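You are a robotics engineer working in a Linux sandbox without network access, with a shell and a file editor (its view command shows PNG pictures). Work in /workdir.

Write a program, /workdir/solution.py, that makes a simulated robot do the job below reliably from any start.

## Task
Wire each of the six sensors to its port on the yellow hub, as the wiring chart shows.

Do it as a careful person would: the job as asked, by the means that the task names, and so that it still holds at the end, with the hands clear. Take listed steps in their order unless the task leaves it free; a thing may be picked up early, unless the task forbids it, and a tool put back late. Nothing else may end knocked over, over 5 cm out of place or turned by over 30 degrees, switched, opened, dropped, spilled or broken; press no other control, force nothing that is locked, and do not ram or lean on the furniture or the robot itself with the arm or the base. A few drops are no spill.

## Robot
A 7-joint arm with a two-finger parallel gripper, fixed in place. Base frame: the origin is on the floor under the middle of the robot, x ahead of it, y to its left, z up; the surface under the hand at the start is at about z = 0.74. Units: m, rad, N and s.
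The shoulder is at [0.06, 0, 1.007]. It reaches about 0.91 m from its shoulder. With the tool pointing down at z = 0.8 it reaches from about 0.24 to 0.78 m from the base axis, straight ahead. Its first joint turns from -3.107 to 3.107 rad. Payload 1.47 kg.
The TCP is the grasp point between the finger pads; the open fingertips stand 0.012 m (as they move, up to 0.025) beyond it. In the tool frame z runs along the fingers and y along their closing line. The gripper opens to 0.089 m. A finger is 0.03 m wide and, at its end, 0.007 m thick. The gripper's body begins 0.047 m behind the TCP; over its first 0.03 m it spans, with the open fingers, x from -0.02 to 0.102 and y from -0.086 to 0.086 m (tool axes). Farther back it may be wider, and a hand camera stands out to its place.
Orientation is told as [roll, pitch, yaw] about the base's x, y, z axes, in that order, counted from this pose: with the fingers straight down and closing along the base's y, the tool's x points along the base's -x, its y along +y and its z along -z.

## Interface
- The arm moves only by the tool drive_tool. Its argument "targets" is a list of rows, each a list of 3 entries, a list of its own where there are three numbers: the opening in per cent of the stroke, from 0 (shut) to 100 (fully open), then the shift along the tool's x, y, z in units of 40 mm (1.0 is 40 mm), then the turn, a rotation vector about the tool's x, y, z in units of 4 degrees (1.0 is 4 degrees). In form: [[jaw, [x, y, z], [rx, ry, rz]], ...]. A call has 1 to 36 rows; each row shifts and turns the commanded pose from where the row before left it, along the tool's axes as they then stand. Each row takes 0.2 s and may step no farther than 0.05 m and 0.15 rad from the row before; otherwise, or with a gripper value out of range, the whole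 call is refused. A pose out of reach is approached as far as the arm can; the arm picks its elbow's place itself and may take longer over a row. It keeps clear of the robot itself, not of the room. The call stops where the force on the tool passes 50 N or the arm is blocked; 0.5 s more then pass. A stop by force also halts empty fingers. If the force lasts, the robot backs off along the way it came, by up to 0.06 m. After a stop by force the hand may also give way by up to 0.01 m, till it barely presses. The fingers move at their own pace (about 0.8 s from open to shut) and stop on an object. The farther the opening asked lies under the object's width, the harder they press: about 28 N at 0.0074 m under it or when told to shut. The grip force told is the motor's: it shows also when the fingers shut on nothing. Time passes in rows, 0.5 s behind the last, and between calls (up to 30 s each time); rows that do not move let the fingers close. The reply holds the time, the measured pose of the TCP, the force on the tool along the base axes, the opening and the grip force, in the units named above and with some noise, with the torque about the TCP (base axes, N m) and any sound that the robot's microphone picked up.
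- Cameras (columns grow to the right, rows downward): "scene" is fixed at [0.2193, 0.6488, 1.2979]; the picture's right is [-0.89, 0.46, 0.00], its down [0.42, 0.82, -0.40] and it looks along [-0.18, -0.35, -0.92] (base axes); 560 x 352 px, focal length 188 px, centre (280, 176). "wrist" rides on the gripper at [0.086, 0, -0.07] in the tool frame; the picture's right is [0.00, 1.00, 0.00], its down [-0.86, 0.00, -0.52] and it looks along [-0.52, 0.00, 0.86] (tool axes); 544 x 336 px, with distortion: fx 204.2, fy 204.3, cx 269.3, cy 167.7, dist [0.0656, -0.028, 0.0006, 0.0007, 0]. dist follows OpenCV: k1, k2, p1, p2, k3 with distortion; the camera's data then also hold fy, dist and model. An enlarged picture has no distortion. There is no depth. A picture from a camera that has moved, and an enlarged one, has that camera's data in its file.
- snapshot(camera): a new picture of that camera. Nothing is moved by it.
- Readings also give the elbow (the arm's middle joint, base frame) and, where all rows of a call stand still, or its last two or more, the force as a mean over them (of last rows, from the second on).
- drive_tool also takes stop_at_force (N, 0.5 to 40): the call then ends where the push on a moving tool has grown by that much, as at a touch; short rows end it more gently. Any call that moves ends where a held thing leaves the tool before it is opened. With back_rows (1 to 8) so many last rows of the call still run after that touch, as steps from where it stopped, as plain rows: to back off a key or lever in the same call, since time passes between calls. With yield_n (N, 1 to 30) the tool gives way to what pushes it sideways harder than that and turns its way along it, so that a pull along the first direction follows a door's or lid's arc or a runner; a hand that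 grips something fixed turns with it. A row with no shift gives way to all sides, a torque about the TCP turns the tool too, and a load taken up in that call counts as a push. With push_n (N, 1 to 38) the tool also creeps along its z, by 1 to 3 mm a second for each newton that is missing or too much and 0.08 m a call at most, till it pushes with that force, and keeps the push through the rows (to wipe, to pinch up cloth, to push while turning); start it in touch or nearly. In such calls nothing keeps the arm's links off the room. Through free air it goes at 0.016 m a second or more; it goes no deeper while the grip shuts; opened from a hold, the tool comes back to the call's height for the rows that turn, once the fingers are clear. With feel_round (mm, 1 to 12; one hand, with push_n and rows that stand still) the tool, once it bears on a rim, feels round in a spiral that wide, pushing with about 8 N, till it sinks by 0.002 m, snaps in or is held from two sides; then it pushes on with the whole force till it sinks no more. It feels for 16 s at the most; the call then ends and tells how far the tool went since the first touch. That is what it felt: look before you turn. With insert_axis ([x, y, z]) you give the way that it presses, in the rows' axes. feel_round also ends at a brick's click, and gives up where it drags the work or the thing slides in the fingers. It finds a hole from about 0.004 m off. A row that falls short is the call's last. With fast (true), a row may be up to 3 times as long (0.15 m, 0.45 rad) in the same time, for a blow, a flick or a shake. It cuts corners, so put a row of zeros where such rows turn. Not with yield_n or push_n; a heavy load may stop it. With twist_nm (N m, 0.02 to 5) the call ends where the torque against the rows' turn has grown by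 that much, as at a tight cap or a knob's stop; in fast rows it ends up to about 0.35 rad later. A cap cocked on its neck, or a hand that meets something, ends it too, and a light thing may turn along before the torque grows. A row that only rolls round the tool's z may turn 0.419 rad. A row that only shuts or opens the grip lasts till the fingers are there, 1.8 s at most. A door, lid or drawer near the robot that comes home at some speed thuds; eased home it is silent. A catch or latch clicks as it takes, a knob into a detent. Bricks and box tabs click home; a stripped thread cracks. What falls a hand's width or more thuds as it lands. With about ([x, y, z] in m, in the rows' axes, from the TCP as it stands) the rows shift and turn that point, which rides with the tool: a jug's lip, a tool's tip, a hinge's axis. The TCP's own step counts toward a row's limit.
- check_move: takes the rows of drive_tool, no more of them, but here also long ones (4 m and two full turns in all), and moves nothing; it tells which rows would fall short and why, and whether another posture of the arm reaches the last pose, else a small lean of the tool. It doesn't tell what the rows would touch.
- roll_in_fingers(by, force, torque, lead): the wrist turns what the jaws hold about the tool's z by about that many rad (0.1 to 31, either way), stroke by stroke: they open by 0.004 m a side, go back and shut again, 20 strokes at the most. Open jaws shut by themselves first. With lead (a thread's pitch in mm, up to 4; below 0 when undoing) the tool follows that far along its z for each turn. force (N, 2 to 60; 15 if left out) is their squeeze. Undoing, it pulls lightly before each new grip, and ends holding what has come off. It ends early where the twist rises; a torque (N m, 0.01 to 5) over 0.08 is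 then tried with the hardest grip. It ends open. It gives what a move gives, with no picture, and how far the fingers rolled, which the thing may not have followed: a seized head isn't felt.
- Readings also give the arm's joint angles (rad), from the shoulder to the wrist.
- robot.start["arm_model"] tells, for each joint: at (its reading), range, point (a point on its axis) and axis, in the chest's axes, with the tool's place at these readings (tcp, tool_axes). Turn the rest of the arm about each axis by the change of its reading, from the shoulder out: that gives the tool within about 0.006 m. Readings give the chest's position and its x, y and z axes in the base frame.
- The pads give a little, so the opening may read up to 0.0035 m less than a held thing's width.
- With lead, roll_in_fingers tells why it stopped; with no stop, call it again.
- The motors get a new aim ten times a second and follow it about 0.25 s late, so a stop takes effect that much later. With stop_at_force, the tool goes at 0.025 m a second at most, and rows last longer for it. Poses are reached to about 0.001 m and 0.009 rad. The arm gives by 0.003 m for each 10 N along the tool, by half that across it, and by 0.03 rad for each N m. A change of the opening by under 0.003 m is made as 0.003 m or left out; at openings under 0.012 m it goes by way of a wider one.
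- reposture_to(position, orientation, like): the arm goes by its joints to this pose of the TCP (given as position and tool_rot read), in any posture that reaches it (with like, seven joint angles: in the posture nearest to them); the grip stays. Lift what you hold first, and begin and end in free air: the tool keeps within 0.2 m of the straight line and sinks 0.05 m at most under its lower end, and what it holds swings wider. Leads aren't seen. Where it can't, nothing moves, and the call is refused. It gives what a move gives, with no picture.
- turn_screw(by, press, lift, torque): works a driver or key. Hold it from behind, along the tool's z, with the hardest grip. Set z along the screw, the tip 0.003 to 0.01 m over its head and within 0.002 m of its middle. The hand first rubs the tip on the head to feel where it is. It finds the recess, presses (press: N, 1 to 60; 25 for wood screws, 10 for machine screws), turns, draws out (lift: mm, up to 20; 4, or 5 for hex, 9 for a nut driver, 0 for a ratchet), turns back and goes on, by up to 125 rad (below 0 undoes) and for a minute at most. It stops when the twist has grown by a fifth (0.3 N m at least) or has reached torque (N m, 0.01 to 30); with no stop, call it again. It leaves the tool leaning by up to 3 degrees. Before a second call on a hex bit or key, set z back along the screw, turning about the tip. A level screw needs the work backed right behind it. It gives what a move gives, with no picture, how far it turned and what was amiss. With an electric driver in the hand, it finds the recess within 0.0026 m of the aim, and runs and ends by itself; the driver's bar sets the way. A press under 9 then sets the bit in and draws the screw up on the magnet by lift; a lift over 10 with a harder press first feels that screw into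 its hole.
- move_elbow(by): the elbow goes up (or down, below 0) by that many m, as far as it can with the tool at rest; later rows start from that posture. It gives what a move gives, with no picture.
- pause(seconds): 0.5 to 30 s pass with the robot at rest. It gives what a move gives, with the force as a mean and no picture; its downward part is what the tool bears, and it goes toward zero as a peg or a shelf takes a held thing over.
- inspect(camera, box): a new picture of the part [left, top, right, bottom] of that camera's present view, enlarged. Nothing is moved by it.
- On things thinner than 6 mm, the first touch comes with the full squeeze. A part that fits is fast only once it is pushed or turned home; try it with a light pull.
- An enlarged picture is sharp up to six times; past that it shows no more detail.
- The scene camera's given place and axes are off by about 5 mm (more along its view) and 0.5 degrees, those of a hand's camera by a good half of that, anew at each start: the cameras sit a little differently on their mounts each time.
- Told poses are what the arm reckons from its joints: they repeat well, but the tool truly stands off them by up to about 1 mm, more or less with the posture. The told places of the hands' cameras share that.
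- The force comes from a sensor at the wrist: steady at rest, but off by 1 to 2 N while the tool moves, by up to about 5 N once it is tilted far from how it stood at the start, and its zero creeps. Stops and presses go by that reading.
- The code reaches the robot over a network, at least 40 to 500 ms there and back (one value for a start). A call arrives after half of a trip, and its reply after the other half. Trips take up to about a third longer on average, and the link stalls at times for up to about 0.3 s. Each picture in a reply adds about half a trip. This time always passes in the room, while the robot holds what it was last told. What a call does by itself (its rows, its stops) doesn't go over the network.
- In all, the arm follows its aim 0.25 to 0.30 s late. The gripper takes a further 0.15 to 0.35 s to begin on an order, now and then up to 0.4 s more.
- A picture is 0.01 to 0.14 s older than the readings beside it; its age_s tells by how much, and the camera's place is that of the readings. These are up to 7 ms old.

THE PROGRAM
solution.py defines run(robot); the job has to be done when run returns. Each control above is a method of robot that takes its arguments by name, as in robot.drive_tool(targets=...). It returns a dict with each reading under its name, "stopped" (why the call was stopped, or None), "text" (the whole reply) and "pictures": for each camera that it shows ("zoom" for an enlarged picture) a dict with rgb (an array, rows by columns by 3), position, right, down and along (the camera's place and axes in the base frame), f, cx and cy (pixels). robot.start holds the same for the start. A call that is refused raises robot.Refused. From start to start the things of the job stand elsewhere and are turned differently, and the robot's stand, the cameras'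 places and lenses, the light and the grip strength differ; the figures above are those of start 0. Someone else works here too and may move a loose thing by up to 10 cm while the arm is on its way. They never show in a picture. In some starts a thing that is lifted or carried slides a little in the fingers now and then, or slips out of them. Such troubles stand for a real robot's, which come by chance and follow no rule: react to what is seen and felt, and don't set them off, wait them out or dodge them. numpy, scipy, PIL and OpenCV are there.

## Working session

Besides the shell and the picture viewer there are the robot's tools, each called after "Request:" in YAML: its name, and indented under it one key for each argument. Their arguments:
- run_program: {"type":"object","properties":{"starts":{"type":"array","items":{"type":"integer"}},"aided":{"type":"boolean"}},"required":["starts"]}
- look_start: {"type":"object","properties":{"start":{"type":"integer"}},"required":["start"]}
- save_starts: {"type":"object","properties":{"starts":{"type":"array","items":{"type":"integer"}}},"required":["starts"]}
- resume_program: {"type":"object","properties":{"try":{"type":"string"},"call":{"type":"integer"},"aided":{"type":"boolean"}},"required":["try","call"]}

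Start 0 reads:
t: 0.0
position: [0.0701, 0.4017, 1.0446]
tool_rot: [0.0, 0.002, -0.002]
ft_force: [0.0, 0.0, 0.0]
moment: [0.0, 0.0, 0.0]
opening: 0.0889
grip_force: 0.1
joint angles: [1.546, -0.262, 0.0, 2.089, 0.002, 1.314, -1.595]
elbow: [0.0589, -0.0249, 1.3037]
chest position: [-0.0002, -0.0001, 1.007]
chest axes: [[1.0, 0.0002, 0.0], [-0.0002, 1.0, 0.0], [0.0, 0.0, 1.0]]
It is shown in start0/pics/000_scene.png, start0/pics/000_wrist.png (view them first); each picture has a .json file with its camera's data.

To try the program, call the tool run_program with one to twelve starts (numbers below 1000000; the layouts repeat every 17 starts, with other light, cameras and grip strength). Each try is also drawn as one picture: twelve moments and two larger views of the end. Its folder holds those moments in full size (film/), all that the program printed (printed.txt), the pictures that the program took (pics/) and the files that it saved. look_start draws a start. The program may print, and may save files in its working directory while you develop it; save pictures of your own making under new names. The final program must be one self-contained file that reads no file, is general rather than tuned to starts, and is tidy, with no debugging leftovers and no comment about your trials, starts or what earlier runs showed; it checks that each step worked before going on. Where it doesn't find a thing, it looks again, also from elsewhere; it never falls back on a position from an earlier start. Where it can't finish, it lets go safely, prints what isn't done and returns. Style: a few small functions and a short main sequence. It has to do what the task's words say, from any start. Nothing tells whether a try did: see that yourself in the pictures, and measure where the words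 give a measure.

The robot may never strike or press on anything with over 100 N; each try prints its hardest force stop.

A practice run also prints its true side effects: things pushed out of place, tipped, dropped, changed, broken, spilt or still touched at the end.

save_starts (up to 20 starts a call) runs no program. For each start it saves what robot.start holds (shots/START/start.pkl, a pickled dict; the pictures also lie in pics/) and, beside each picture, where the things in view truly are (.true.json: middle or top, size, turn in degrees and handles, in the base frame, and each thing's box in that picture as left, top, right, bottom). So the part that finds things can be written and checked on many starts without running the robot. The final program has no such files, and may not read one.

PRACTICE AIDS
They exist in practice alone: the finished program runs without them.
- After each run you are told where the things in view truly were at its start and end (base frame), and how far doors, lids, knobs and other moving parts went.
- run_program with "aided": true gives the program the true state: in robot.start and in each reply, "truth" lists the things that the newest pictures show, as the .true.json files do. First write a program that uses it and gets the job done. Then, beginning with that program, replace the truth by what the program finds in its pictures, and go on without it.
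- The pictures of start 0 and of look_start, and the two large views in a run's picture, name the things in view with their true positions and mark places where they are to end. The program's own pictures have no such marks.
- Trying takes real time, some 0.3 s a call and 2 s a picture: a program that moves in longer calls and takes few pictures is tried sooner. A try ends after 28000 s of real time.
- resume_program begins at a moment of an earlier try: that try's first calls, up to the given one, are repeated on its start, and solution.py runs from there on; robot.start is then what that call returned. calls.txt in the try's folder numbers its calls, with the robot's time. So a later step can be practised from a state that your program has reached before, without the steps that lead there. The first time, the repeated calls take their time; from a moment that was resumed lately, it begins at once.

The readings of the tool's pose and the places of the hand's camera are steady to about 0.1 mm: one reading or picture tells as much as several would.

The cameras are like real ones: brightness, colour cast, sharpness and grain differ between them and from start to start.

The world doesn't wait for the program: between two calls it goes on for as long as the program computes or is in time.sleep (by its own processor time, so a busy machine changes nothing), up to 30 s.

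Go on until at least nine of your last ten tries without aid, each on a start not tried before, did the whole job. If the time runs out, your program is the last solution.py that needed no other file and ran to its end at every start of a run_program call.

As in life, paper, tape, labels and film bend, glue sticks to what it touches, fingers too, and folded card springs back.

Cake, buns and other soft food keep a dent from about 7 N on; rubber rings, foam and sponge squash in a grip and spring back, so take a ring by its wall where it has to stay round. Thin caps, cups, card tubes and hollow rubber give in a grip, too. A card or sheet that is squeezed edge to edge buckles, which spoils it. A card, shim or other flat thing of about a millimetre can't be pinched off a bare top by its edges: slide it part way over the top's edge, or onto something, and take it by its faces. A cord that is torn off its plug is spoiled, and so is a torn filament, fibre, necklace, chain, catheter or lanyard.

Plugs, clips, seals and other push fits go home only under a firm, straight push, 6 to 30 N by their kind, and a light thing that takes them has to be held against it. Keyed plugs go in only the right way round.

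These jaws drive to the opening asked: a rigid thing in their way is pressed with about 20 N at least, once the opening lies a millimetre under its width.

```bash
cd /workdir; ls -laR . | head -50; cat start0/pics/*.json; nproc; free -g; python3 -c "import cv2, scipy, numpy; print(cv2.__version__, scipy.__version__, numpy.__version__)"; pip list 2>/dev/null
```

```text
.:
total 16
drwxr-xr-x  4 agent agent 4096 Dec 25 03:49 .
drwxr-xr-x 22 root  root  4096 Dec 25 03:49 ..
drwxr-xr-x  2 agent agent 4096 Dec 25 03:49 pics
drwxr-xr-x  3 agent agent 4096 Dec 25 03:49 start0

./pics:
total 8
drwxr-xr-x 2 agent agent 4096 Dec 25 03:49 .
drwxr-xr-x 4 agent agent 4096 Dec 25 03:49 ..

./start0:
total 12
drwxr-xr-x 3 agent agent 4096 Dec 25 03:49 .
drwxr-xr-x 4 agent agent 4096 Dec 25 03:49 ..
drwxr-xr-x 2 agent agent 4096 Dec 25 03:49 pics

./start0/pics:
total 576
drwxr-xr-x 2 agent agent   4096 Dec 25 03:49 .
drwxr-xr-x 3 agent agent   4096 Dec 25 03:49 ..
-rw-r--r-- 1 agent agent    198 Jan  1  1970 000_scene.json
-rw-r--r-- 1 agent agent 283352 Jan  1  1970 000_scene.png
-rw-r--r-- 1 agent agent    275 Jan  1  1970 000_wrist.json
-rw-r--r-- 1 agent agent 284338 Jan  1  1970 000_wrist.png
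{"position": [0.2193, 0.6488, 1.2979], "right": [-0.8893, 0.4574, 0.0], "down": [0.4201, 0.8168, -0.3954], "along": [-0.1808, -0.3516, -0.9185], "f": 187.7, "cx": 280.0, "cy": 176.0, "age_s": 0.019}{"position": [-0.0156, 0.4018, 1.1144], "right": [0.0022, 1.0, -0.0008], "down": [0.8562, -0.0015, 0.5166], "along": [0.5166, -0.0017, -0.8562], "f": 204.2, "cx": 269.3, "cy": 167.7, "fy": 204.3, "dist": [0.0656, -0.028, 0.0006, 0.0007, 0], "model": "radial", "age_s": 0.029}2
               total        used        free      shared  buff/cache   available
Mem:               3           0           3           0           0           3
Swap:              0           0           0
4.12.0 1.16.1 2.3.5
```

View /workdir/start0/pics/000_scene.png

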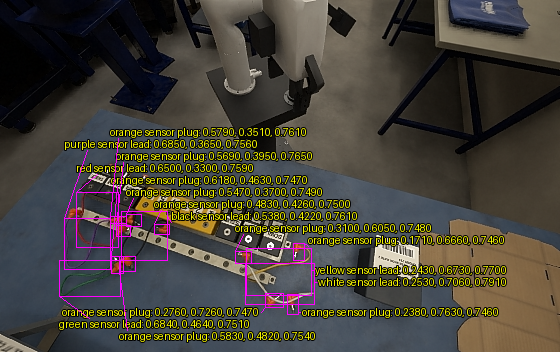

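View /workdir/start0/pics/000_wrist.png

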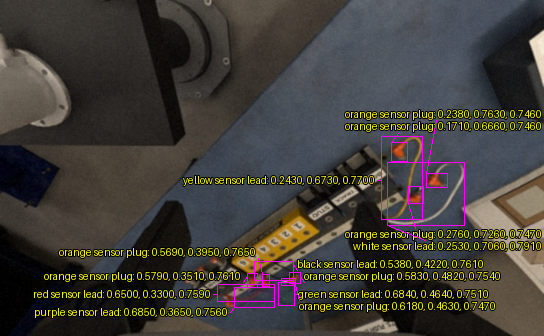

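Request:
save_starts:
  starts: [0,1,2,3,4,5,6,7,8,9,10,11,12,13,14,15,16]

```text
shots/0: start.pkl, pics/000_scene.true.json, pics/000_wrist.true.json
shots/1: start.pkl, pics/000_scene.true.json, pics/000_wrist.true.json
shots/2: start.pkl, pics/000_scene.true.json, pics/000_wrist.true.json
shots/3: start.pkl, pics/000_scene.true.json, pics/000_wrist.true.json
shots/4: start.pkl, pics/000_scene.true.json, pics/000_wrist.true.json
shots/5: start.pkl, pics/000_scene.true.json, pics/000_wrist.true.json
shots/6: start.pkl, pics/000_scene.true.json, pics/000_wrist.true.json
shots/7: start.pkl, pics/000_scene.true.json, pics/000_wrist.true.json
shots/8: start.pkl, pics/000_scene.true.json, pics/000_wrist.true.json
shots/9: start.pkl, pics/000_scene.true.json, pics/000_wrist.true.json
shots/10: start.pkl, pics/000_scene.true.json, pics/000_wrist.true.json
shots/11: start.pkl, pics/000_scene.true.json, pics/000_wrist.true.json
shots/12: start.pkl, pics/000_scene.true.json, pics/000_wrist.true.json
shots/13: start.pkl, pics/000_scene.true.json, pics/000_wrist.true.json
shots/14: start.pkl, pics/000_scene.true.json, pics/000_wrist.true.json
shots/15: start.pkl, pics/000_scene.true.json, pics/000_wrist.true.json
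shots/16: start.pkl, pics/000_scene.true.json, pics/000_wrist.true.json
```

```bash
cd /workdir; ls -R shots/0; cat shots/0/pics/000_scene.true.json; echo; python3 -c "
import pickle
d=pickle.load(open('shots/0/start.pkl','rb'))
for k,v in d.items():
    if k=='pictures':
        for c,p in v.items(): print(c,{a:(b if a!='rgb' else b.shape) for a,b in p.items()})
    else: print(k,':',v)
"
```

```text
shots/0:
pics
start.pkl

shots/0/pics:
000_scene.json
000_scene.png
000_scene.true.json
000_wrist.json
000_wrist.png
000_wrist.true.json
{"time_s": 0.0, "things": [{"name": "yellow sensor lead", "centre": [0.243, 0.673, 0.77], "corners": [[0.316, 0.655, 0.767], [0.29, 0.715, 0.746], [0.147, 0.688, 0.745], [0.148, 0.666, 0.743]], "top_z": 0.81, "box": [246, 248, 311, 295]}, {"name": "orange sensor plug", "centre": [0.276, 0.726, 0.747], "size": [0.014, 0.027, 0.042], "yaw": -86.0, "tilt": 90, "foot_top_z": [0.739, 0.754], "box": [265, 293, 283, 307]}, {"name": "orange sensor plug", "centre": [0.171, 0.666, 0.746], "size": [0.014, 0.027, 0.042], "yaw": 141.0, "tilt": 90, "foot_top_z": [0.737, 0.755], "box": [293, 243, 304, 260]}, {"name": "white sensor lead", "centre": [0.253, 0.706, 0.791], "corners": [[0.307, 0.627, 0.753], [0.19, 0.763, 0.755], [0.186, 0.762, 0.77], [0.305, 0.623, 0.752]], "top_z": 0.822, "box": [245, 263, 314, 304]}, {"name": "orange sensor plug", "centre": [0.31, 0.605, 0.748], "size": [0.014, 0.027, 0.042], "yaw": -123.0, "tilt": 90, "foot_top_z": [0.738, 0.759], "box": [235, 251, 251, 263]}, {"name": "orange sensor plug", "centre": [0.238, 0.763, 0.746], "size": [0.014, 0.027, 0.042], "yaw": 168.0, "tilt": 90, "foot_top_z": [0.737, 0.755], "box": [287, 294, 298, 314]}, {"name": "black sensor lead", "centre": [0.538, 0.422, 0.761], "corners": [[0.541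, 0.347, 0.758], [0.592, 0.448, 0.751], [0.567, 0.473, 0.755], [0.462, 0.424, 0.757]], "top_z": 0.771, "box": [121, 211, 167, 260]}, {"name": "orange sensor plug", "centre": [0.483, 0.426, 0.75], "size": [0.014, 0.027, 0.042], "yaw": -132.0, "tilt": 90, "foot_top_z": [0.738, 0.762], "box": [154, 224, 169, 234]}, {"name": "orange sensor plug", "centre": [0.547, 0.37, 0.749], "size": [0.014, 0.027, 0.042], "yaw": 44.0, "tilt": 90, "foot_top_z": [0.738, 0.761], "box": [126, 214, 141, 226]}, {"name": "green sensor lead", "centre": [0.684, 0.464, 0.751], "corners": [[0.747, 0.446, 0.743], [0.749, 0.471, 0.746], [0.592, 0.467, 0.761], [0.592, 0.467, 0.761]], "top_z": 0.761, "box": [59, 260, 120, 296]}, {"name": "orange sensor plug", "centre": [0.583, 0.482, 0.754], "size": [0.014, 0.027, 0.042], "yaw": -119.0, "tilt": 48, "foot_top_z": [0.733, 0.775], "box": [119, 256, 135, 271]}, {"name": "orange sensor plug", "centre": [0.618, 0.463, 0.747], "size": [0.014, 0.027, 0.042], "yaw": 12.0, "tilt": 90, "foot_top_z": [0.739, 0.754], "box": [111, 256, 123, 273]}, {"name": "red sensor lead", "centre": [0.65, 0.33, 0.759], "corners": [[0.655, 0.224, 0.761], [0.616, 0.414, 0.757], [0.578, 0.404, 0.778], [0.638, 0.196, 0.754]], "top_z": 0.779, "box": [76, 192, 118, 247]}, {"name": "orange sensor plug", "centre": [0.569, 0.395, 0.765], "size": [0.014, 0.027, 0.042], "yaw": -45.0, "tilt": 0, "foot_top_z": [0.743, 0.786], "box": [116, 225, 130, 236]}, {"name": "purple sensor lead", "centre": [0.685, 0.365, 0.756], "corners": [[0.687, 0.295, 0.779], [0.734, 0.403, 0.742], [0.699, 0.419, 0.742], [0.588, 0.354, 0.777]], "top_z": 0.781, "box": [64, 218, 110, 269]}, {"name": "orange sensor plug", "centre": [0.579, 0.351, 0.761], "size": [0.014, 0.027, 0.042], "yaw": -119.0, "tilt": 32, "foot_top_z":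 [0.735, 0.786], "box": [110, 216, 126, 223]}]}
stopped : None
text : t: 0.0
position: [0.0701, 0.4017, 1.0446]
tool_rot: [0.0, 0.002, -0.002]
ft_force: [0.0, 0.0, 0.0]
moment: [0.0, 0.0, 0.0]
opening: 0.0889
grip_force: 0.1
joint angles: [1.546, -0.262, 0.0, 2.089, 0.002, 1.314, -1.595]
elbow: [0.0589, -0.0249, 1.3037]
chest position: [-0.0002, -0.0001, 1.007]
chest axes: [[1.0, 0.0002, 0.0], [-0.0002, 1.0, 0.0], [0.0, 0.0, 1.0]]
t : 0.0
position : [0.0701, 0.4017, 1.0446]
tool_rot : [0.0, 0.002, -0.002]
ft_force : [0.0, 0.0, 0.0]
moment : [0.0, 0.0, 0.0]
opening : 0.0889
grip_force : 0.1
joint angles : [1.546, -0.262, 0.0, 2.089, 0.002, 1.314, -1.595]
elbow : [0.0589, -0.0249, 1.3037]
chest position : [-0.0002, -0.0001, 1.007]
chest axes : [[1.0, 0.0002, 0.0], [-0.0002, 1.0, 0.0], [0.0, 0.0, 1.0]]
scene {'position': array([0.2193, 0.6488, 1.2979]), 'right': array([-0.8893,  0.4574,  0.    ]), 'down': array([ 0.4201,  0.8168, -0.3954]), 'along': array([-0.1808, -0.3516, -0.9185]), 'f': 187.7, 'cx': 280.0, 'cy': 176.0, 'age_s': 0.019, 'rgb': (352, 560, 3)}
wrist {'position': array([-0.0156,  0.4018,  1.1144]), 'right': array([ 2.2e-03,  1.0e+00, -8.0e-04]), 'down': array([ 0.8562, -0.0015,  0.5166]), 'along': array([ 0.5166, -0.0017, -0.8562]), 'f': 204.2, 'cx': 269.3, 'cy': 167.7, 'fy': 204.3, 'dist': array([ 0.0656, -0.028 ,  0.0006,  0.0007,  0.    ]), 'model': 'radial', 'age_s': 0.029, 'rgb': (336, 544, 3)}
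arm_model : {'at': [1.54549, -0.26093, -0.0007, 2.08933, 0.00105, 1.31406, -1.59558], 'range': [[-3.05433, 3.05433], [-2.02458, 2.05949], [-3.05433, 3.05433], [-0.05236, 3.15905], [-3.05433, 3.05433], [-1.65806, 3.10669], [-3.05433, 3.05433]], 'point': [[0.06, 0.0, 0.0], [0.06, 0.0, 0.0], [0.0581, -0.0756, 0.2831], [0.0594, -0.0249, 0.2966], [0.0685, 0.3259, 0.2844], [0.0685, 0.3259, 0.2844], [0.0704, 0.4018, 0.1873]], 'axis': [[0.0, 0.0, 1.0], [-0.9997, 0.0252, 0.0], [-0.0065, -0.258, 0.9661], [-0.9997, 0.0259, 0.0002], [0.025, 0.9667, -0.2547], [-0.9997, 0.0262, 0.0012], [-0.0012, -0.0008, -1.0]], 'slides': [False, False, False, False, False, False, False], 'tcp': [0.0702, 0.4017, 0.0375], 'tool_axes': [[-1.0, 0.0013, 0.0012], [0.0013, 1.0, -0.0008], [-0.0012, -0.0008, -1.0]]}
```

```bash
cd /workdir; mkdir -p v; python3 -c "
import pickle,cv2,numpy as np
ims=[]
for i in range(17):
    d=pickle.load(open(f'shots/{i}/start.pkl','rb'))
    im=d['pictures']['scene']['rgb'][:,:,::-1].copy()
    print(i,im.shape,d['position'],d['tool_rot'],d['pictures']['scene']['position'],d['pictures']['scene']['f'],d['pictures']['wrist']['f'],d['pictures']['wrist']['rgb'].shape)
    im=cv2.resize(im,(560,352))
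    cv2.putText(im,str(i),(5,25),0,1,(0,255,255),2)
    ims.append(im)
ims.append(ims[0]*0)
cv2.imwrite('v/a.png',np.vstack([np.hstack(ims[i:i+3]) for i in range(0,9,3)]))
cv2.imwrite('v/b.png',np.vstack([np.hstack(ims[i:i+3]) for i in range(9,18,3)]))
"
```

```text
0 (352, 560, 3) [0.0701, 0.4017, 1.0446] [0.0, 0.002, -0.002] [0.2193 0.6488 1.2979] 187.7 204.2 (336, 544, 3)
1 (352, 560, 3) [0.1483, -0.3967, 1.1024] [-0.002, -0.002, -0.002] [ 0.3994 -0.4998  1.4465] 197.5 204.2 (336, 544, 3)
2 (352, 560, 3) [0.4238, -0.2309, 1.1067] [0.0, 0.0, -0.002] [0.3997 0.4979 1.4511] 200.9 204.2 (336, 544, 3)
3 (352, 560, 3) [0.4504, 0.2097, 1.0528] [0.0, 0.0, 0.0] [0.2222 0.6493 1.2943] 187.7 204.2 (336, 544, 3)
4 (352, 560, 3) [0.0236, 0.4166, 1.1054] [0.002, 0.0, 0.0] [0.3988 0.649  1.4468] 206.8 204.2 (336, 544, 3)
5 (352, 560, 3) [0.3796, -0.0961, 1.0943] [0.0, 0.0, -0.002] [ 0.4017 -0.4988  1.4542] 238.1 204.2 (336, 544, 3)
6 (352, 560, 3) [0.4372, -0.1511, 1.0874] [0.0, 0.0, 0.0] [ 0.2205 -0.6484  1.4539] 203.7 204.2 (336, 544, 3)
7 (352, 560, 3) [0.4457, 0.0418, 1.0604] [0.0, 0.0, -0.002] [ 0.402  -0.4982  1.2946] 260.1 204.2 (336, 544, 3)
8 (352, 560, 3) [0.3623, 0.2882, 1.0933] [0.002, 0.0, -0.005] [ 0.3986 -0.498   1.4474] 239.6 204.2 (336, 544, 3)
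9 (352, 560, 3) [0.4362, 0.3089, 1.0492] [-0.002, -0.002, -0.002] [0.4002 0.6476 1.2875] 227.1 204.2 (336, 544, 3)
10 (352, 560, 3) [0.0871, -0.3991, 1.0864] [0.0, 0.0, -0.002] [ 0.2192 -0.6489  1.4509] 245.1 204.2 (336, 544, 3)
11 (352, 560, 3) [0.419, 0.0625, 1.0241] [0.0, 0.0, 0.0] [0.3991 0.648  1.4472] 271.6 204.2 (336, 544, 3)
12 (352, 560, 3) [0.4313, -0.1673, 1.0892] [0.002, 0.002, 0.0] [ 0.2201 -0.6479  1.4583] 274.5 204.2 (336, 544, 3)
13 (352, 560, 3) [0.2348, -0.2992, 1.0522] [-0.001, 0.0, -0.002] [ 0.2216 -0.6497  1.4539] 206.0 204.2 (336, 544, 3)
14 (352, 560, 3) [0.3813, -0.204, 1.0887] [0.0, 0.0, -0.002] [0.3992 0.4978 1.4542] 252.5 204.2 (336, 544, 3)
15 (352, 560, 3) [0.1389, -0.3589, 1.0303] [0.0, 0.0, 0.0] [ 0.3992 -0.5     1.4465] 227.9 204.2 (336, 544, 3)
16 (352, 560, 3) [0.3917, 0.0115, 1.0478] [0.0, 0.0, -0.002] [0.4007 0.4984 1.4512] 275.1 204.2 (336, 544, 3)
```

View /workdir/v/a.png

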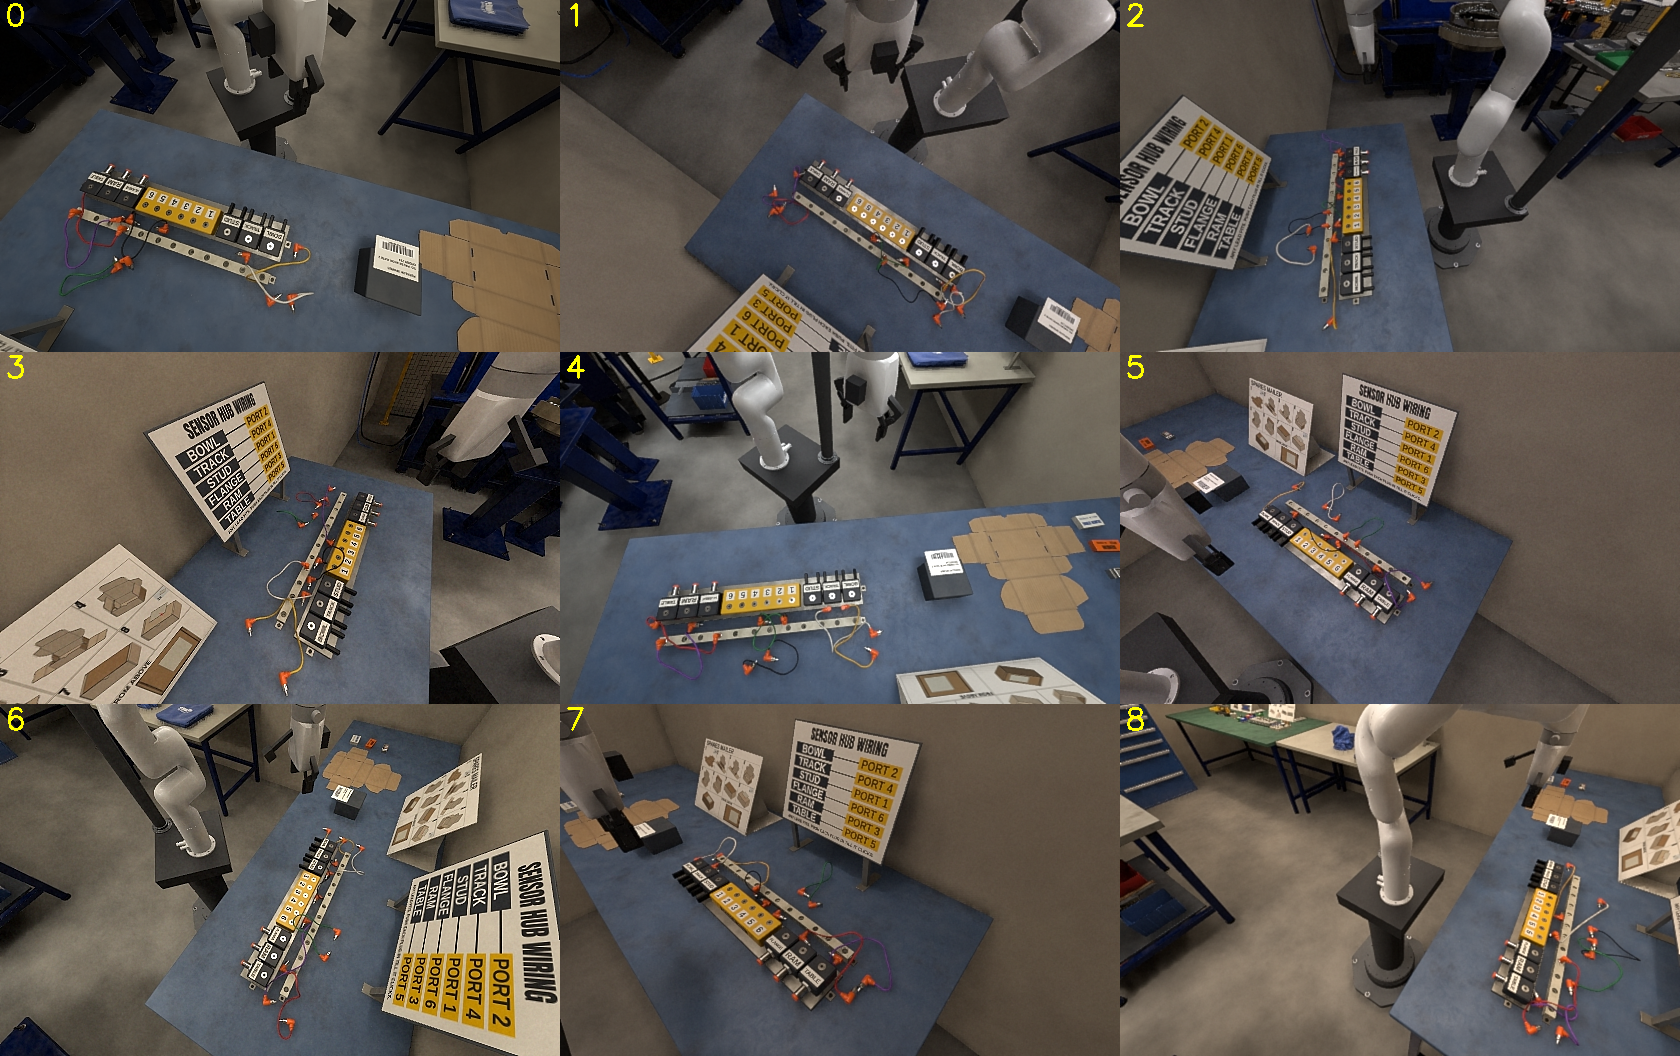

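View /workdir/v/b.png

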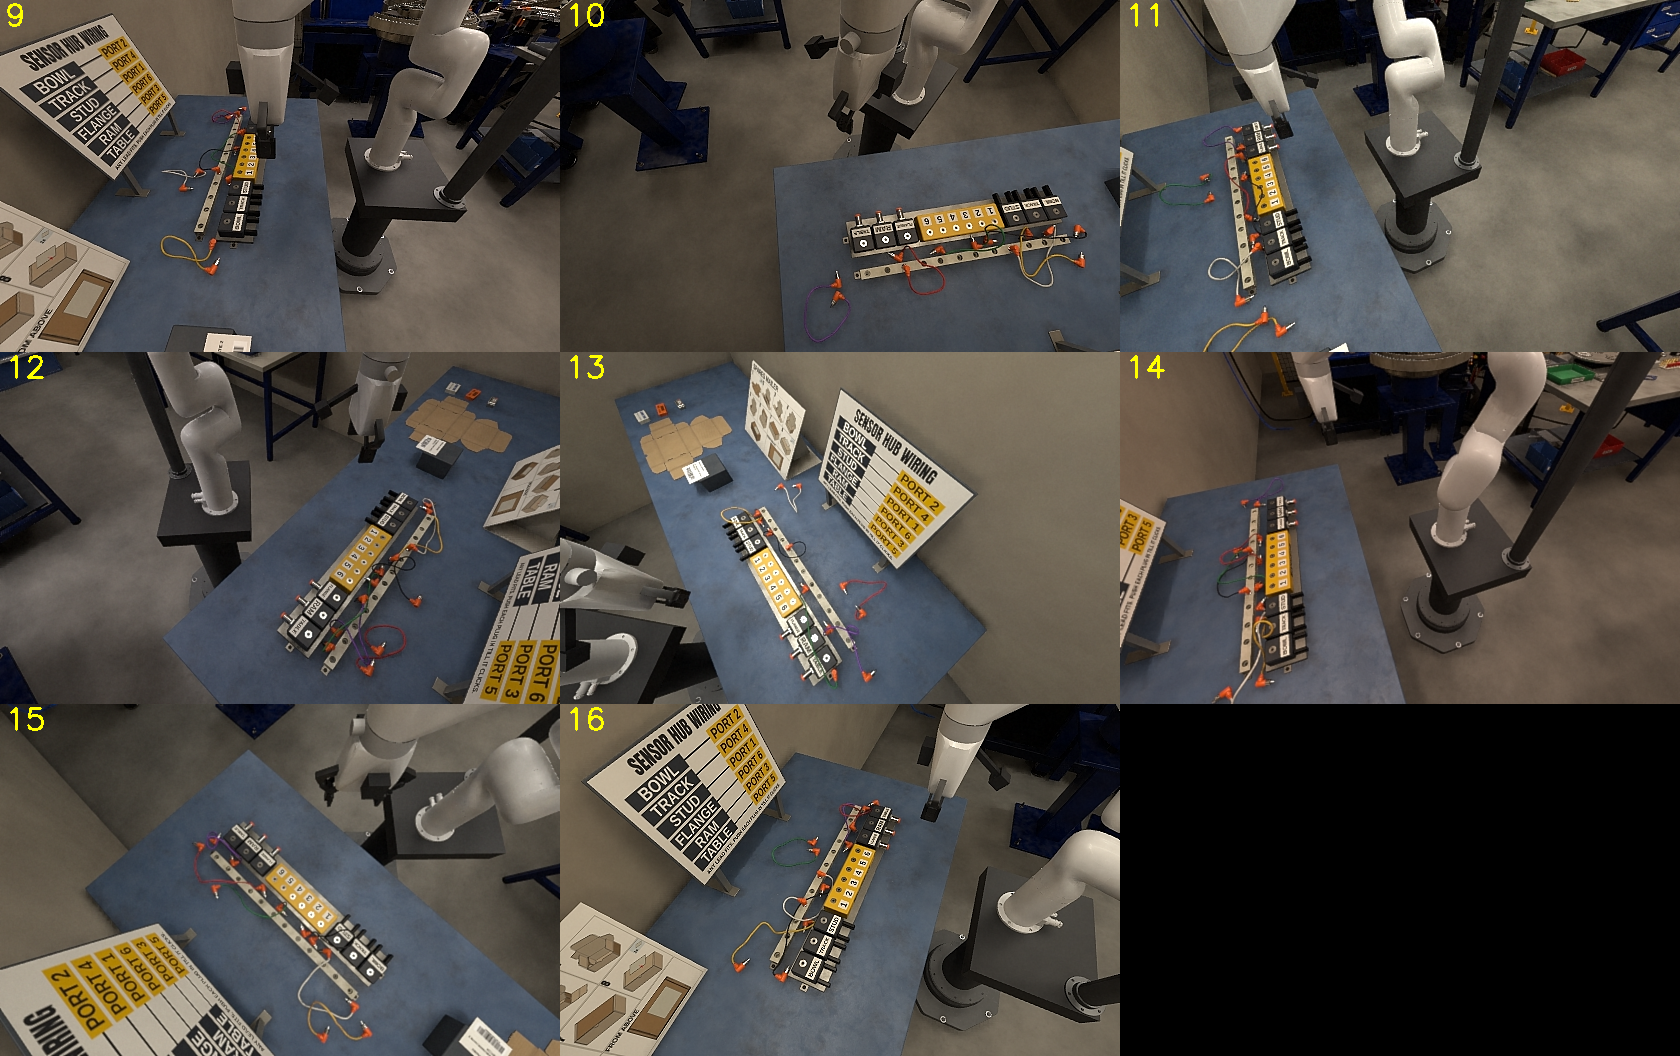

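```bash
cd /workdir; python3 - <<'E'
import json
for i in range(17):
    t=json.load(open(f'shots/{i}/pics/000_scene.true.json'))['things']
    print('---',i)
    for o in t:
        if 'plug' in o['name']: print('   ',o['centre'],o['yaw'],o['tilt'],o['foot_top_z'],{k:v for k,v in o.items() if k not in('name','centre','yaw','tilt','foot_top_z','box','size')})
        else: print(o['name'],o['centre'],o.get('top_z'))
E
```

```text
--- 0
yellow sensor lead [0.243, 0.673, 0.77] 0.81
    [0.276, 0.726, 0.747] -86.0 90 [0.739, 0.754] {}
    [0.171, 0.666, 0.746] 141.0 90 [0.737, 0.755] {}
white sensor lead [0.253, 0.706, 0.791] 0.822
    [0.31, 0.605, 0.748] -123.0 90 [0.738, 0.759] {}
    [0.238, 0.763, 0.746] 168.0 90 [0.737, 0.755] {}
black sensor lead [0.538, 0.422, 0.761] 0.771
    [0.483, 0.426, 0.75] -132.0 90 [0.738, 0.762] {}
    [0.547, 0.37, 0.749] 44.0 90 [0.738, 0.761] {}
green sensor lead [0.684, 0.464, 0.751] 0.761
    [0.583, 0.482, 0.754] -119.0 48 [0.733, 0.775] {}
    [0.618, 0.463, 0.747] 12.0 90 [0.739, 0.754] {}
red sensor lead [0.65, 0.33, 0.759] 0.779
    [0.569, 0.395, 0.765] -45.0 0 [0.743, 0.786] {}
purple sensor lead [0.685, 0.365, 0.756] 0.781
    [0.579, 0.351, 0.761] -119.0 32 [0.735, 0.786] {}
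--- 1
yellow sensor lead [0.692, -0.153, 0.777] 0.808
    [0.687, -0.224, 0.75] 130.0 90 [0.737, 0.763] {}
    [0.779, -0.175, 0.746] 111.0 90 [0.737, 0.755] {}
white sensor lead [0.722, -0.215, 0.777] 0.813
    [0.717, -0.173, 0.748] -25.0 90 [0.738, 0.758] {}
    [0.792, -0.256, 0.746] 111.0 90 [0.737, 0.755] {}
black sensor lead [0.667, -0.345, 0.771] 0.807
    [0.573, -0.392, 0.765] -137.0 11 [0.741, 0.789] {}
    [0.742, -0.231, 0.746] -145.0 90 [0.737, 0.755] {}
green sensor lead [0.567, -0.383, 0.78] 0.814
    [0.507, -0.396, 0.749] -26.0 90 [0.738, 0.76] {}
    [0.597, -0.329, 0.749] 169.0 90 [0.738, 0.76] {}
red sensor lead [0.357, -0.672, 0.754] 0.767
    [0.359, -0.74, 0.746] 46.0 90 [0.737, 0.755] {}
    [0.335, -0.704, 0.749] -50.0 96 [0.74, 0.758] {}
purple sensor lead [0.284, -0.68, 0.753] 0.773
--- 2
yellow sensor lead [0.6, 0.337, 0.758] 0.771
    [0.594, 0.221, 0.757] 153.0 44 [0.735, 0.78] {}
    [0.604, 0.468, 0.748] -52.0 90 [0.738, 0.759] {}
white sensor lead [0.739, 0.227, 0.755] 0.773
    [0.684, 0.248, 0.749] 35.0 60 [0.728, 0.771] {}
    [0.7, 0.179, 0.753] -180.0 42 [0.728, 0.779] {}
black sensor lead [0.717, 0.148, 0.753] 0.779
    [0.632, 0.176, 0.765] -93.0 1 [0.743, 0.786] {}
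    [0.632, 0.123, 0.765] -90.0 0 [0.743, 0.786] {}
green sensor lead [0.605, 0.095, 0.773] 0.796
    [0.596, 0.03, 0.749] -175.0 90 [0.738, 0.76] {}
    [0.59, 0.154, 0.749] 153.0 90 [0.738, 0.759] {}
red sensor lead [0.583, -0.051, 0.77] 0.795
    [0.598, -0.125, 0.749] -11.0 90 [0.738, 0.76] {}
    [0.591, -0.071, 0.749] 22.0 90 [0.738, 0.76] {}
purple sensor lead [0.634, -0.242, 0.788] 0.827
--- 3
yellow sensor lead [0.324, 0.601, 0.762] 0.799
    [0.35, 0.691, 0.747] 92.0 90 [0.74, 0.755] {}
    [0.215, 0.637, 0.747] 91.0 90 [0.74, 0.754] {}
white sensor lead [0.43, 0.569, 0.759] 0.779
    [0.376, 0.53, 0.749] 61.0 90 [0.738, 0.76] {}
    [0.466, 0.498, 0.765] -45.0 0 [0.743, 0.786] {}
black sensor lead [0.436, 0.439, 0.814] 0.876
    [0.415, 0.495, 0.748] 64.0 90 [0.738, 0.759] {}
    [0.47, 0.447, 0.749] 43.0 90 [0.738, 0.759] {}
green sensor lead [0.697, 0.461, 0.755] 0.785
    [0.65, 0.431, 0.747] 11.0 90 [0.739, 0.754] {}
    [0.674, 0.38, 0.752] 59.0 50 [0.728, 0.776] {}
red sensor lead [0.778, 0.346, 0.744] 0.747
    [0.729, 0.341, 0.747] -148.0 90 [0.74, 0.754] {}
    [0.751, 0.296, 0.746] -169.0 90 [0.737, 0.755] {}
purple sensor lead [0.689, 0.321, 0.759] 0.768
--- 4
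yellow sensor lead [0.399, 0.7, 0.76] 0.778
    [0.341, 0.626, 0.764] 53.0 2 [0.742, 0.785] {}
    [0.391, 0.759, 0.746] 15.0 90 [0.737, 0.755] {}
white sensor lead [0.409, 0.653, 0.759] 0.785
    [0.383, 0.588, 0.761] -127.0 5 [0.739, 0.784] {}
    [0.333, 0.74, 0.748] 59.0 90 [0.739, 0.756] {}
black sensor lead [0.572, 0.56, 0.75] 0.767
    [0.576, 0.546, 0.747] -146.0 90 [0.74, 0.754] {}
    [0.629, 0.515, 0.749] -28.0 98 [0.739, 0.76] {}
green sensor lead [0.534, 0.485, 0.768] 0.785
    [0.526, 0.461, 0.75] 45.0 90 [0.737, 0.763] {}
    [0.48, 0.5, 0.76] 150.0 47 [0.735, 0.785] {}
red sensor lead [0.717, 0.296, 0.76] 0.779
    [0.64, 0.395, 0.765] -46.0 0 [0.743, 0.786] {}
    [0.738, 0.202, 0.746] -58.0 90 [0.737, 0.755] {}
purple sensor lead [0.731, 0.363, 0.762] 0.78
--- 5
yellow sensor lead [0.692, 0.275, 0.765] 0.791
    [0.759, 0.289, 0.746] 14.0 90 [0.737, 0.755] {}
    [0.611, 0.284, 0.747] -168.0 90 [0.739, 0.754] {}
white sensor lead [0.798, 0.102, 0.764] 0.804
    [0.755, 0.101, 0.747] 16.0 90 [0.74, 0.754] {}
    [0.74, 0.037, 0.746] 104.0 90 [0.737, 0.755] {}
black sensor lead [0.615, 0.02, 0.778] 0.796
    [0.639, -0.077, 0.762] 155.0 4 [0.739, 0.784] {}
    [0.644, 0.183, 0.752] -125.0 90 [0.745, 0.759] {}
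green sensor lead [0.767, -0.101, 0.754] 0.779
    [0.681, -0.073, 0.765] -90.0 0 [0.743, 0.786] {}
    [0.681, -0.127, 0.765] -90.0 0 [0.743, 0.786] {}
red sensor lead [0.649, -0.138, 0.755] 0.779
    [0.642, -0.236, 0.757] 179.0 35 [0.734, 0.78] {}
    [0.64, 0.006, 0.749] 18.0 90 [0.738, 0.76] {}
purple sensor lead [0.645, -0.329, 0.772] 0.81
--- 6
yellow sensor lead [0.632, -0.183, 0.766] 0.81
    [0.663, -0.15, 0.748] 31.0 90 [0.739, 0.756] {}
    [0.619, -0.079, 0.746] -135.0 90 [0.738, 0.755] {}
white sensor lead [0.632, -0.307, 0.766] 0.798
    [0.717, -0.213, 0.747] 32.0 90 [0.74, 0.755] {}
    [0.533, -0.306, 0.748] 136.0 90 [0.739, 0.757] {}
black sensor lead [0.502, -0.322, 0.803] 0.85
    [0.583, -0.251, 0.749] -30.0 90 [0.738, 0.76] {}
    [0.449, -0.391, 0.749] 132.0 90 [0.738, 0.759] {}
green sensor lead [0.379, -0.49, 0.772] 0.789
    [0.458, -0.528, 0.747] 129.0 90 [0.74, 0.754] {}
    [0.401, -0.579, 0.747] -60.0 90 [0.74, 0.754] {}
red sensor lead [0.246, -0.67, 0.766] 0.813
    [0.221, -0.72, 0.746] -113.0 90 [0.738, 0.755] {}
    [0.268, -0.577, 0.75] -58.0 90 [0.738, 0.762] {}
purple sensor lead [0.3, -0.557, 0.772] 0.797
--- 7
yellow sensor lead [0.722, 0.165, 0.748] 0.774
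    [0.675, 0.311, 0.747] 95.0 90 [0.74, 0.755] {}
    [0.657, 0.047, 0.761] -74.0 3 [0.739, 0.783] {}
white sensor lead [0.688, 0.283, 0.782] 0.816
    [0.643, 0.26, 0.749] 180.0 90 [0.738, 0.759] {}
    [0.627, 0.342, 0.746] 11.0 90 [0.737, 0.755] {}
black sensor lead [0.653, 0.03, 0.778] 0.814
    [0.65, -0.069, 0.752] -93.0 89 [0.745, 0.759] {}
    [0.647, 0.013, 0.748] 8.0 90 [0.738, 0.759] {}
green sensor lead [0.823, -0.051, 0.759] 0.797
    [0.757, -0.049, 0.747] 9.0 90 [0.74, 0.754] {}
    [0.747, -0.104, 0.746] 57.0 90 [0.737, 0.755] {}
red sensor lead [0.671, -0.265, 0.765] 0.778
    [0.644, -0.179, 0.75] 176.0 90 [0.738, 0.762] {}
    [0.611, -0.345, 0.748] -82.0 90 [0.739, 0.756] {}
purple sensor lead [0.696, -0.324, 0.755] 0.77
--- 8
yellow sensor lead [0.596, 0.361, 0.747] 0.753
    [0.6, 0.501, 0.747] -171.0 90 [0.74, 0.755] {}
    [0.6, 0.217, 0.749] 177.0 90 [0.74, 0.758] {}
white sensor lead [0.677, 0.227, 0.755] 0.769
    [0.595, 0.104, 0.759] -132.0 16 [0.734, 0.783] {}
    [0.723, 0.353, 0.746] 0.0 90 [0.736, 0.755] {}
black sensor lead [0.759, 0.158, 0.753] 0.78
    [0.706, 0.202, 0.747] -165.0 90 [0.74, 0.755] {}
    [0.699, 0.116, 0.749] -114.0 98 [0.738, 0.76] {}
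green sensor lead [0.718, 0.071, 0.761] 0.794
    [0.706, 0.154, 0.746] 4.0 90 [0.737, 0.755] {}
    [0.67, -0.032, 0.747] -164.0 90 [0.74, 0.754] {}
red sensor lead [0.638, -0.084, 0.762] 0.778
    [0.632, 0.026, 0.765] -90.0 3 [0.743, 0.787] {}
    [0.598, -0.188, 0.748] -40.0 90 [0.739, 0.756] {}
purple sensor lead [0.65, -0.134, 0.762] 0.782
--- 9
yellow sensor lead [0.643, 0.398, 0.751] 0.769
    [0.583, 0.377, 0.757] 3.0 31 [0.731, 0.782] {}
    [0.569, 0.423, 0.746] -15.0 90 [0.738, 0.755] {}
white sensor lead [0.753, 0.131, 0.752] 0.778
    [0.715, 0.183, 0.747] -82.0 90 [0.74, 0.754] {}
    [0.698, 0.122, 0.749] -136.0 98 [0.738, 0.76] {}
black sensor lead [0.661, 0.045, 0.759] 0.779
    [0.632, 0.127, 0.765] -90.0 0 [0.743, 0.786] {}
    [0.594, -0.007, 0.749] 6.0 90 [0.738, 0.76] {}
green sensor lead [0.63, 0.033, 0.762] 0.778
    [0.581, 0.163, 0.764] 161.0 1 [0.742, 0.785] {}
    [0.59, -0.086, 0.763] -69.0 2 [0.742, 0.785] {}
red sensor lead [0.681, -0.19, 0.774] 0.81
    [0.593, -0.141, 0.751] 179.0 90 [0.743, 0.76] {}
    [0.675, -0.251, 0.748] 150.0 90 [0.739, 0.756] {}
purple sensor lead [0.679, -0.234, 0.752] 0.779
--- 10
yellow sensor lead [0.631, -0.293, 0.756] 0.765
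    [0.734, -0.227, 0.747] 14.0 90 [0.74, 0.755] {}
    [0.587, -0.255, 0.749] 141.0 90 [0.738, 0.76] {}
white sensor lead [0.649, -0.298, 0.757] 0.778
    [0.632, -0.216, 0.761] -14.0 14 [0.738, 0.784] {}
    [0.569, -0.324, 0.765] -136.0 2 [0.743, 0.786] {}
black sensor lead [0.623, -0.235, 0.762] 0.768
    [0.517, -0.323, 0.75] -51.0 90 [0.737, 0.763] {}
    [0.715, -0.157, 0.746] 6.0 90 [0.738, 0.755] {}
green sensor lead [0.477, -0.365, 0.804] 0.858
    [0.409, -0.444, 0.751] 152.0 90 [0.737, 0.765] {}
    [0.481, -0.356, 0.755] -165.0 90 [0.747, 0.762] {}
red sensor lead [0.399, -0.516, 0.764] 0.787
    [0.318, -0.515, 0.748] 98.0 90 [0.738, 0.759] {}
    [0.358, -0.537, 0.765] -135.0 9 [0.741, 0.788] {}
purple sensor lead [0.245, -0.745, 0.747] 0.753
--- 11
yellow sensor lead [0.667, 0.388, 0.745] 0.751
    [0.567, 0.415, 0.748] 99.0 90 [0.739, 0.756] {}
    [0.61, 0.368, 0.749] -78.0 79 [0.737, 0.761] {}
white sensor lead [0.667, 0.226, 0.75] 0.778
    [0.59, 0.21, 0.764] -61.0 0 [0.742, 0.785] {}
    [0.641, 0.31, 0.747] 93.0 90 [0.74, 0.754] {}
black sensor lead [0.568, 0.057, 0.79] 0.81
    [0.599, 0.168, 0.749] -6.0 90 [0.738, 0.759] {}
    [0.593, -0.089, 0.749] 161.0 90 [0.738, 0.759] {}
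green sensor lead [0.764, -0.088, 0.757] 0.791
    [0.708, -0.048, 0.747] -170.0 90 [0.74, 0.754] {}
    [0.707, -0.13, 0.749] -97.0 100 [0.737, 0.762] {}
red sensor lead [0.617, -0.048, 0.77] 0.787
    [0.595, 0.096, 0.757] 47.0 102 [0.739, 0.776] {}
    [0.596, -0.161, 0.759] -113.0 19 [0.735, 0.783] {}
purple sensor lead [0.658, -0.314, 0.751] 0.773
--- 12
yellow sensor lead [0.71, -0.216, 0.758] 0.776
    [0.756, -0.094, 0.747] -134.0 90 [0.74, 0.754] {}
    [0.582, -0.275, 0.76] -51.0 24 [0.737, 0.784] {}
white sensor lead [0.741, -0.164, 0.752] 0.777
    [0.785, -0.066, 0.747] 116.0 90 [0.74, 0.754] {}
    [0.641, -0.254, 0.765] -134.0 7 [0.742, 0.788] {}
black sensor lead [0.572, -0.322, 0.773] 0.803
    [0.61, -0.397, 0.748] -42.0 90 [0.739, 0.756] {}
    [0.536, -0.301, 0.749] -24.0 90 [0.738, 0.759] {}
green sensor lead [0.431, -0.423, 0.775] 0.791
    [0.341, -0.5, 0.758] 98.0 47 [0.734, 0.781] {}
    [0.501, -0.335, 0.754] -161.0 91 [0.746, 0.762] {}
red sensor lead [0.482, -0.502, 0.746] 0.755
    [0.475, -0.508, 0.747] 133.0 90 [0.739, 0.754] {}
    [0.437, -0.548, 0.746] 144.0 90 [0.736, 0.755] {}
purple sensor lead [0.417, -0.484, 0.766] 0.784
--- 13
yellow sensor lead [0.551, -0.224, 0.794] 0.829
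    [0.557, -0.288, 0.75] 142.0 90 [0.737, 0.763] {}
    [0.598, -0.247, 0.75] 22.0 80 [0.738, 0.761] {}
white sensor lead [0.672, -0.385, 0.756] 0.788
    [0.731, -0.305, 0.747] 58.0 90 [0.74, 0.754] {}
    [0.748, -0.376, 0.747] -157.0 90 [0.74, 0.754] {}
black sensor lead [0.473, -0.409, 0.766] 0.779
    [0.465, -0.427, 0.765] -135.0 0 [0.743, 0.786] {}
    [0.524, -0.321, 0.748] -41.0 90 [0.738, 0.759] {}
green sensor lead [0.199, -0.574, 0.783] 0.794
    [0.34, -0.5, 0.749] -30.0 90 [0.738, 0.759] {}
    [0.124, -0.647, 0.764] 114.0 2 [0.742, 0.785] {}
red sensor lead [0.358, -0.719, 0.754] 0.781
    [0.36, -0.644, 0.747] 128.0 90 [0.74, 0.754] {}
    [0.294, -0.696, 0.749] -167.0 98 [0.737, 0.761] {}
purple sensor lead [0.217, -0.668, 0.777] 0.815
--- 14
yellow sensor lead [0.67, 0.188, 0.792] 0.845
    [0.698, 0.129, 0.749] 3.0 87 [0.738, 0.76] {}
    [0.68, 0.276, 0.747] -101.0 90 [0.74, 0.754] {}
white sensor lead [0.704, 0.221, 0.775] 0.79
    [0.779, 0.283, 0.746] 113.0 90 [0.737, 0.755] {}
    [0.69, 0.069, 0.748] 145.0 90 [0.738, 0.758] {}
black sensor lead [0.784, -0.063, 0.75] 0.779
    [0.731, 0.027, 0.765] -89.0 0 [0.743, 0.786] {}
    [0.776, -0.153, 0.746] -167.0 90 [0.737, 0.755] {}
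green sensor lead [0.762, -0.055, 0.763] 0.779
    [0.698, 0.002, 0.753] 115.0 62 [0.734, 0.772] {}
    [0.731, -0.127, 0.765] -90.0 0 [0.743, 0.786] {}
red sensor lead [0.762, -0.14, 0.763] 0.781
    [0.703, -0.102, 0.753] 179.0 90 [0.739, 0.768] {}
    [0.706, -0.18, 0.753] 0.0 90 [0.74, 0.767] {}
purple sensor lead [0.674, -0.439, 0.756] 0.789
--- 15
yellow sensor lead [0.64, -0.38, 0.764] 0.807
    [0.675, -0.392, 0.746] -118.0 90 [0.738, 0.755] {}
    [0.667, -0.283, 0.746] -57.0 90 [0.737, 0.755] {}
white sensor lead [0.575, -0.402, 0.757] 0.775
    [0.606, -0.316, 0.748] 145.0 90 [0.738, 0.758] {}
    [0.468, -0.383, 0.752] -122.0 68 [0.735, 0.77] {}
black sensor lead [0.421, -0.369, 0.806] 0.844
    [0.399, -0.436, 0.748] 107.0 90 [0.738, 0.759] {}
    [0.439, -0.405, 0.749] -48.0 86 [0.737, 0.761] {}
green sensor lead [0.323, -0.585, 0.777] 0.81
    [0.341, -0.5, 0.749] -41.0 90 [0.738, 0.76] {}
    [0.283, -0.705, 0.746] 111.0 90 [0.737, 0.755] {}
red sensor lead [0.241, -0.707, 0.768] 0.8
    [0.285, -0.566, 0.753] -153.0 89 [0.745, 0.76] {}
    [0.135, -0.778, 0.747] 162.0 90 [0.74, 0.755] {}
purple sensor lead [0.136, -0.698, 0.776] 0.816
--- 16
yellow sensor lead [0.669, 0.335, 0.756] 0.768
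    [0.593, 0.274, 0.749] 15.0 90 [0.738, 0.76] {}
    [0.702, 0.427, 0.746] -19.0 90 [0.737, 0.755] {}
white sensor lead [0.611, 0.216, 0.766] 0.779
    [0.618, 0.123, 0.765] 95.0 0 [0.743, 0.786] {}
    [0.631, 0.223, 0.765] -91.0 0 [0.743, 0.786] {}
black sensor lead [0.616, 0.275, 0.761] 0.769
    [0.596, 0.157, 0.749] 9.0 90 [0.738, 0.759] {}
    [0.594, 0.407, 0.747] -179.0 90 [0.74, 0.755] {}
green sensor lead [0.749, 0.072, 0.747] 0.757
    [0.69, 0.041, 0.747] 107.0 90 [0.74, 0.754] {}
    [0.709, -0.005, 0.747] 178.0 90 [0.74, 0.754] {}
red sensor lead [0.624, -0.159, 0.767] 0.777
    [0.597, -0.192, 0.749] 6.0 90 [0.738, 0.759] {}
    [0.599, -0.099, 0.758] 161.0 43 [0.734, 0.783] {}
purple sensor lead [0.621, -0.158, 0.755] 0.767
```

```bash
cd /workdir; cat > solution.py <<'E'
import numpy as np, pickle
from scipy.spatial.transform import Rotation as Rot
R0=np.diag([-1.,1,-1])
def pose(r): return np.array(r['position']), Rot.from_euler('xyz',r['tool_rot']).as_matrix()@R0
def run(robot):
    s=robot.start
    print([a for a in dir(robot) if not a.startswith('_')])
    for box in ([60,150,200,238],[130,170,270,258],[200,190,340,278],[220,240,340,316],[60,200,200,300],[100,240,160,280]):
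        r=robot.inspect(camera='scene',box=box)
        p=r['pictures']['zoom']
        print({k:(v if k!='rgb' else v.shape) for k,v in p.items()}, r['text'])
    r=robot.reposture_to(position=[0.40,0.52,0.95],orientation=[0,0,1.0])
    print(r['text'])
    r=robot.snapshot(camera='wrist')
    print(r['text'],r.keys())
    r=robot.drive_tool(targets=[[100,[0,0,0.5],[0,0,0]]]*3)
    print(r['text'],r.keys(),r['pictures'].keys())
    for box in ([0,0,272,168],[272,0,544,168],[0,100,272,268],[272,100,544,268],[200,60,340,150]):
        r=robot.inspect(camera='wrist',box=box)
        p=r['pictures']['zoom']
        print({k:(v if k!='rgb' else v.shape) for k,v in p.items()}, r['text'])
    print(r.get('truth'))
E
```

```text
(no output)
```

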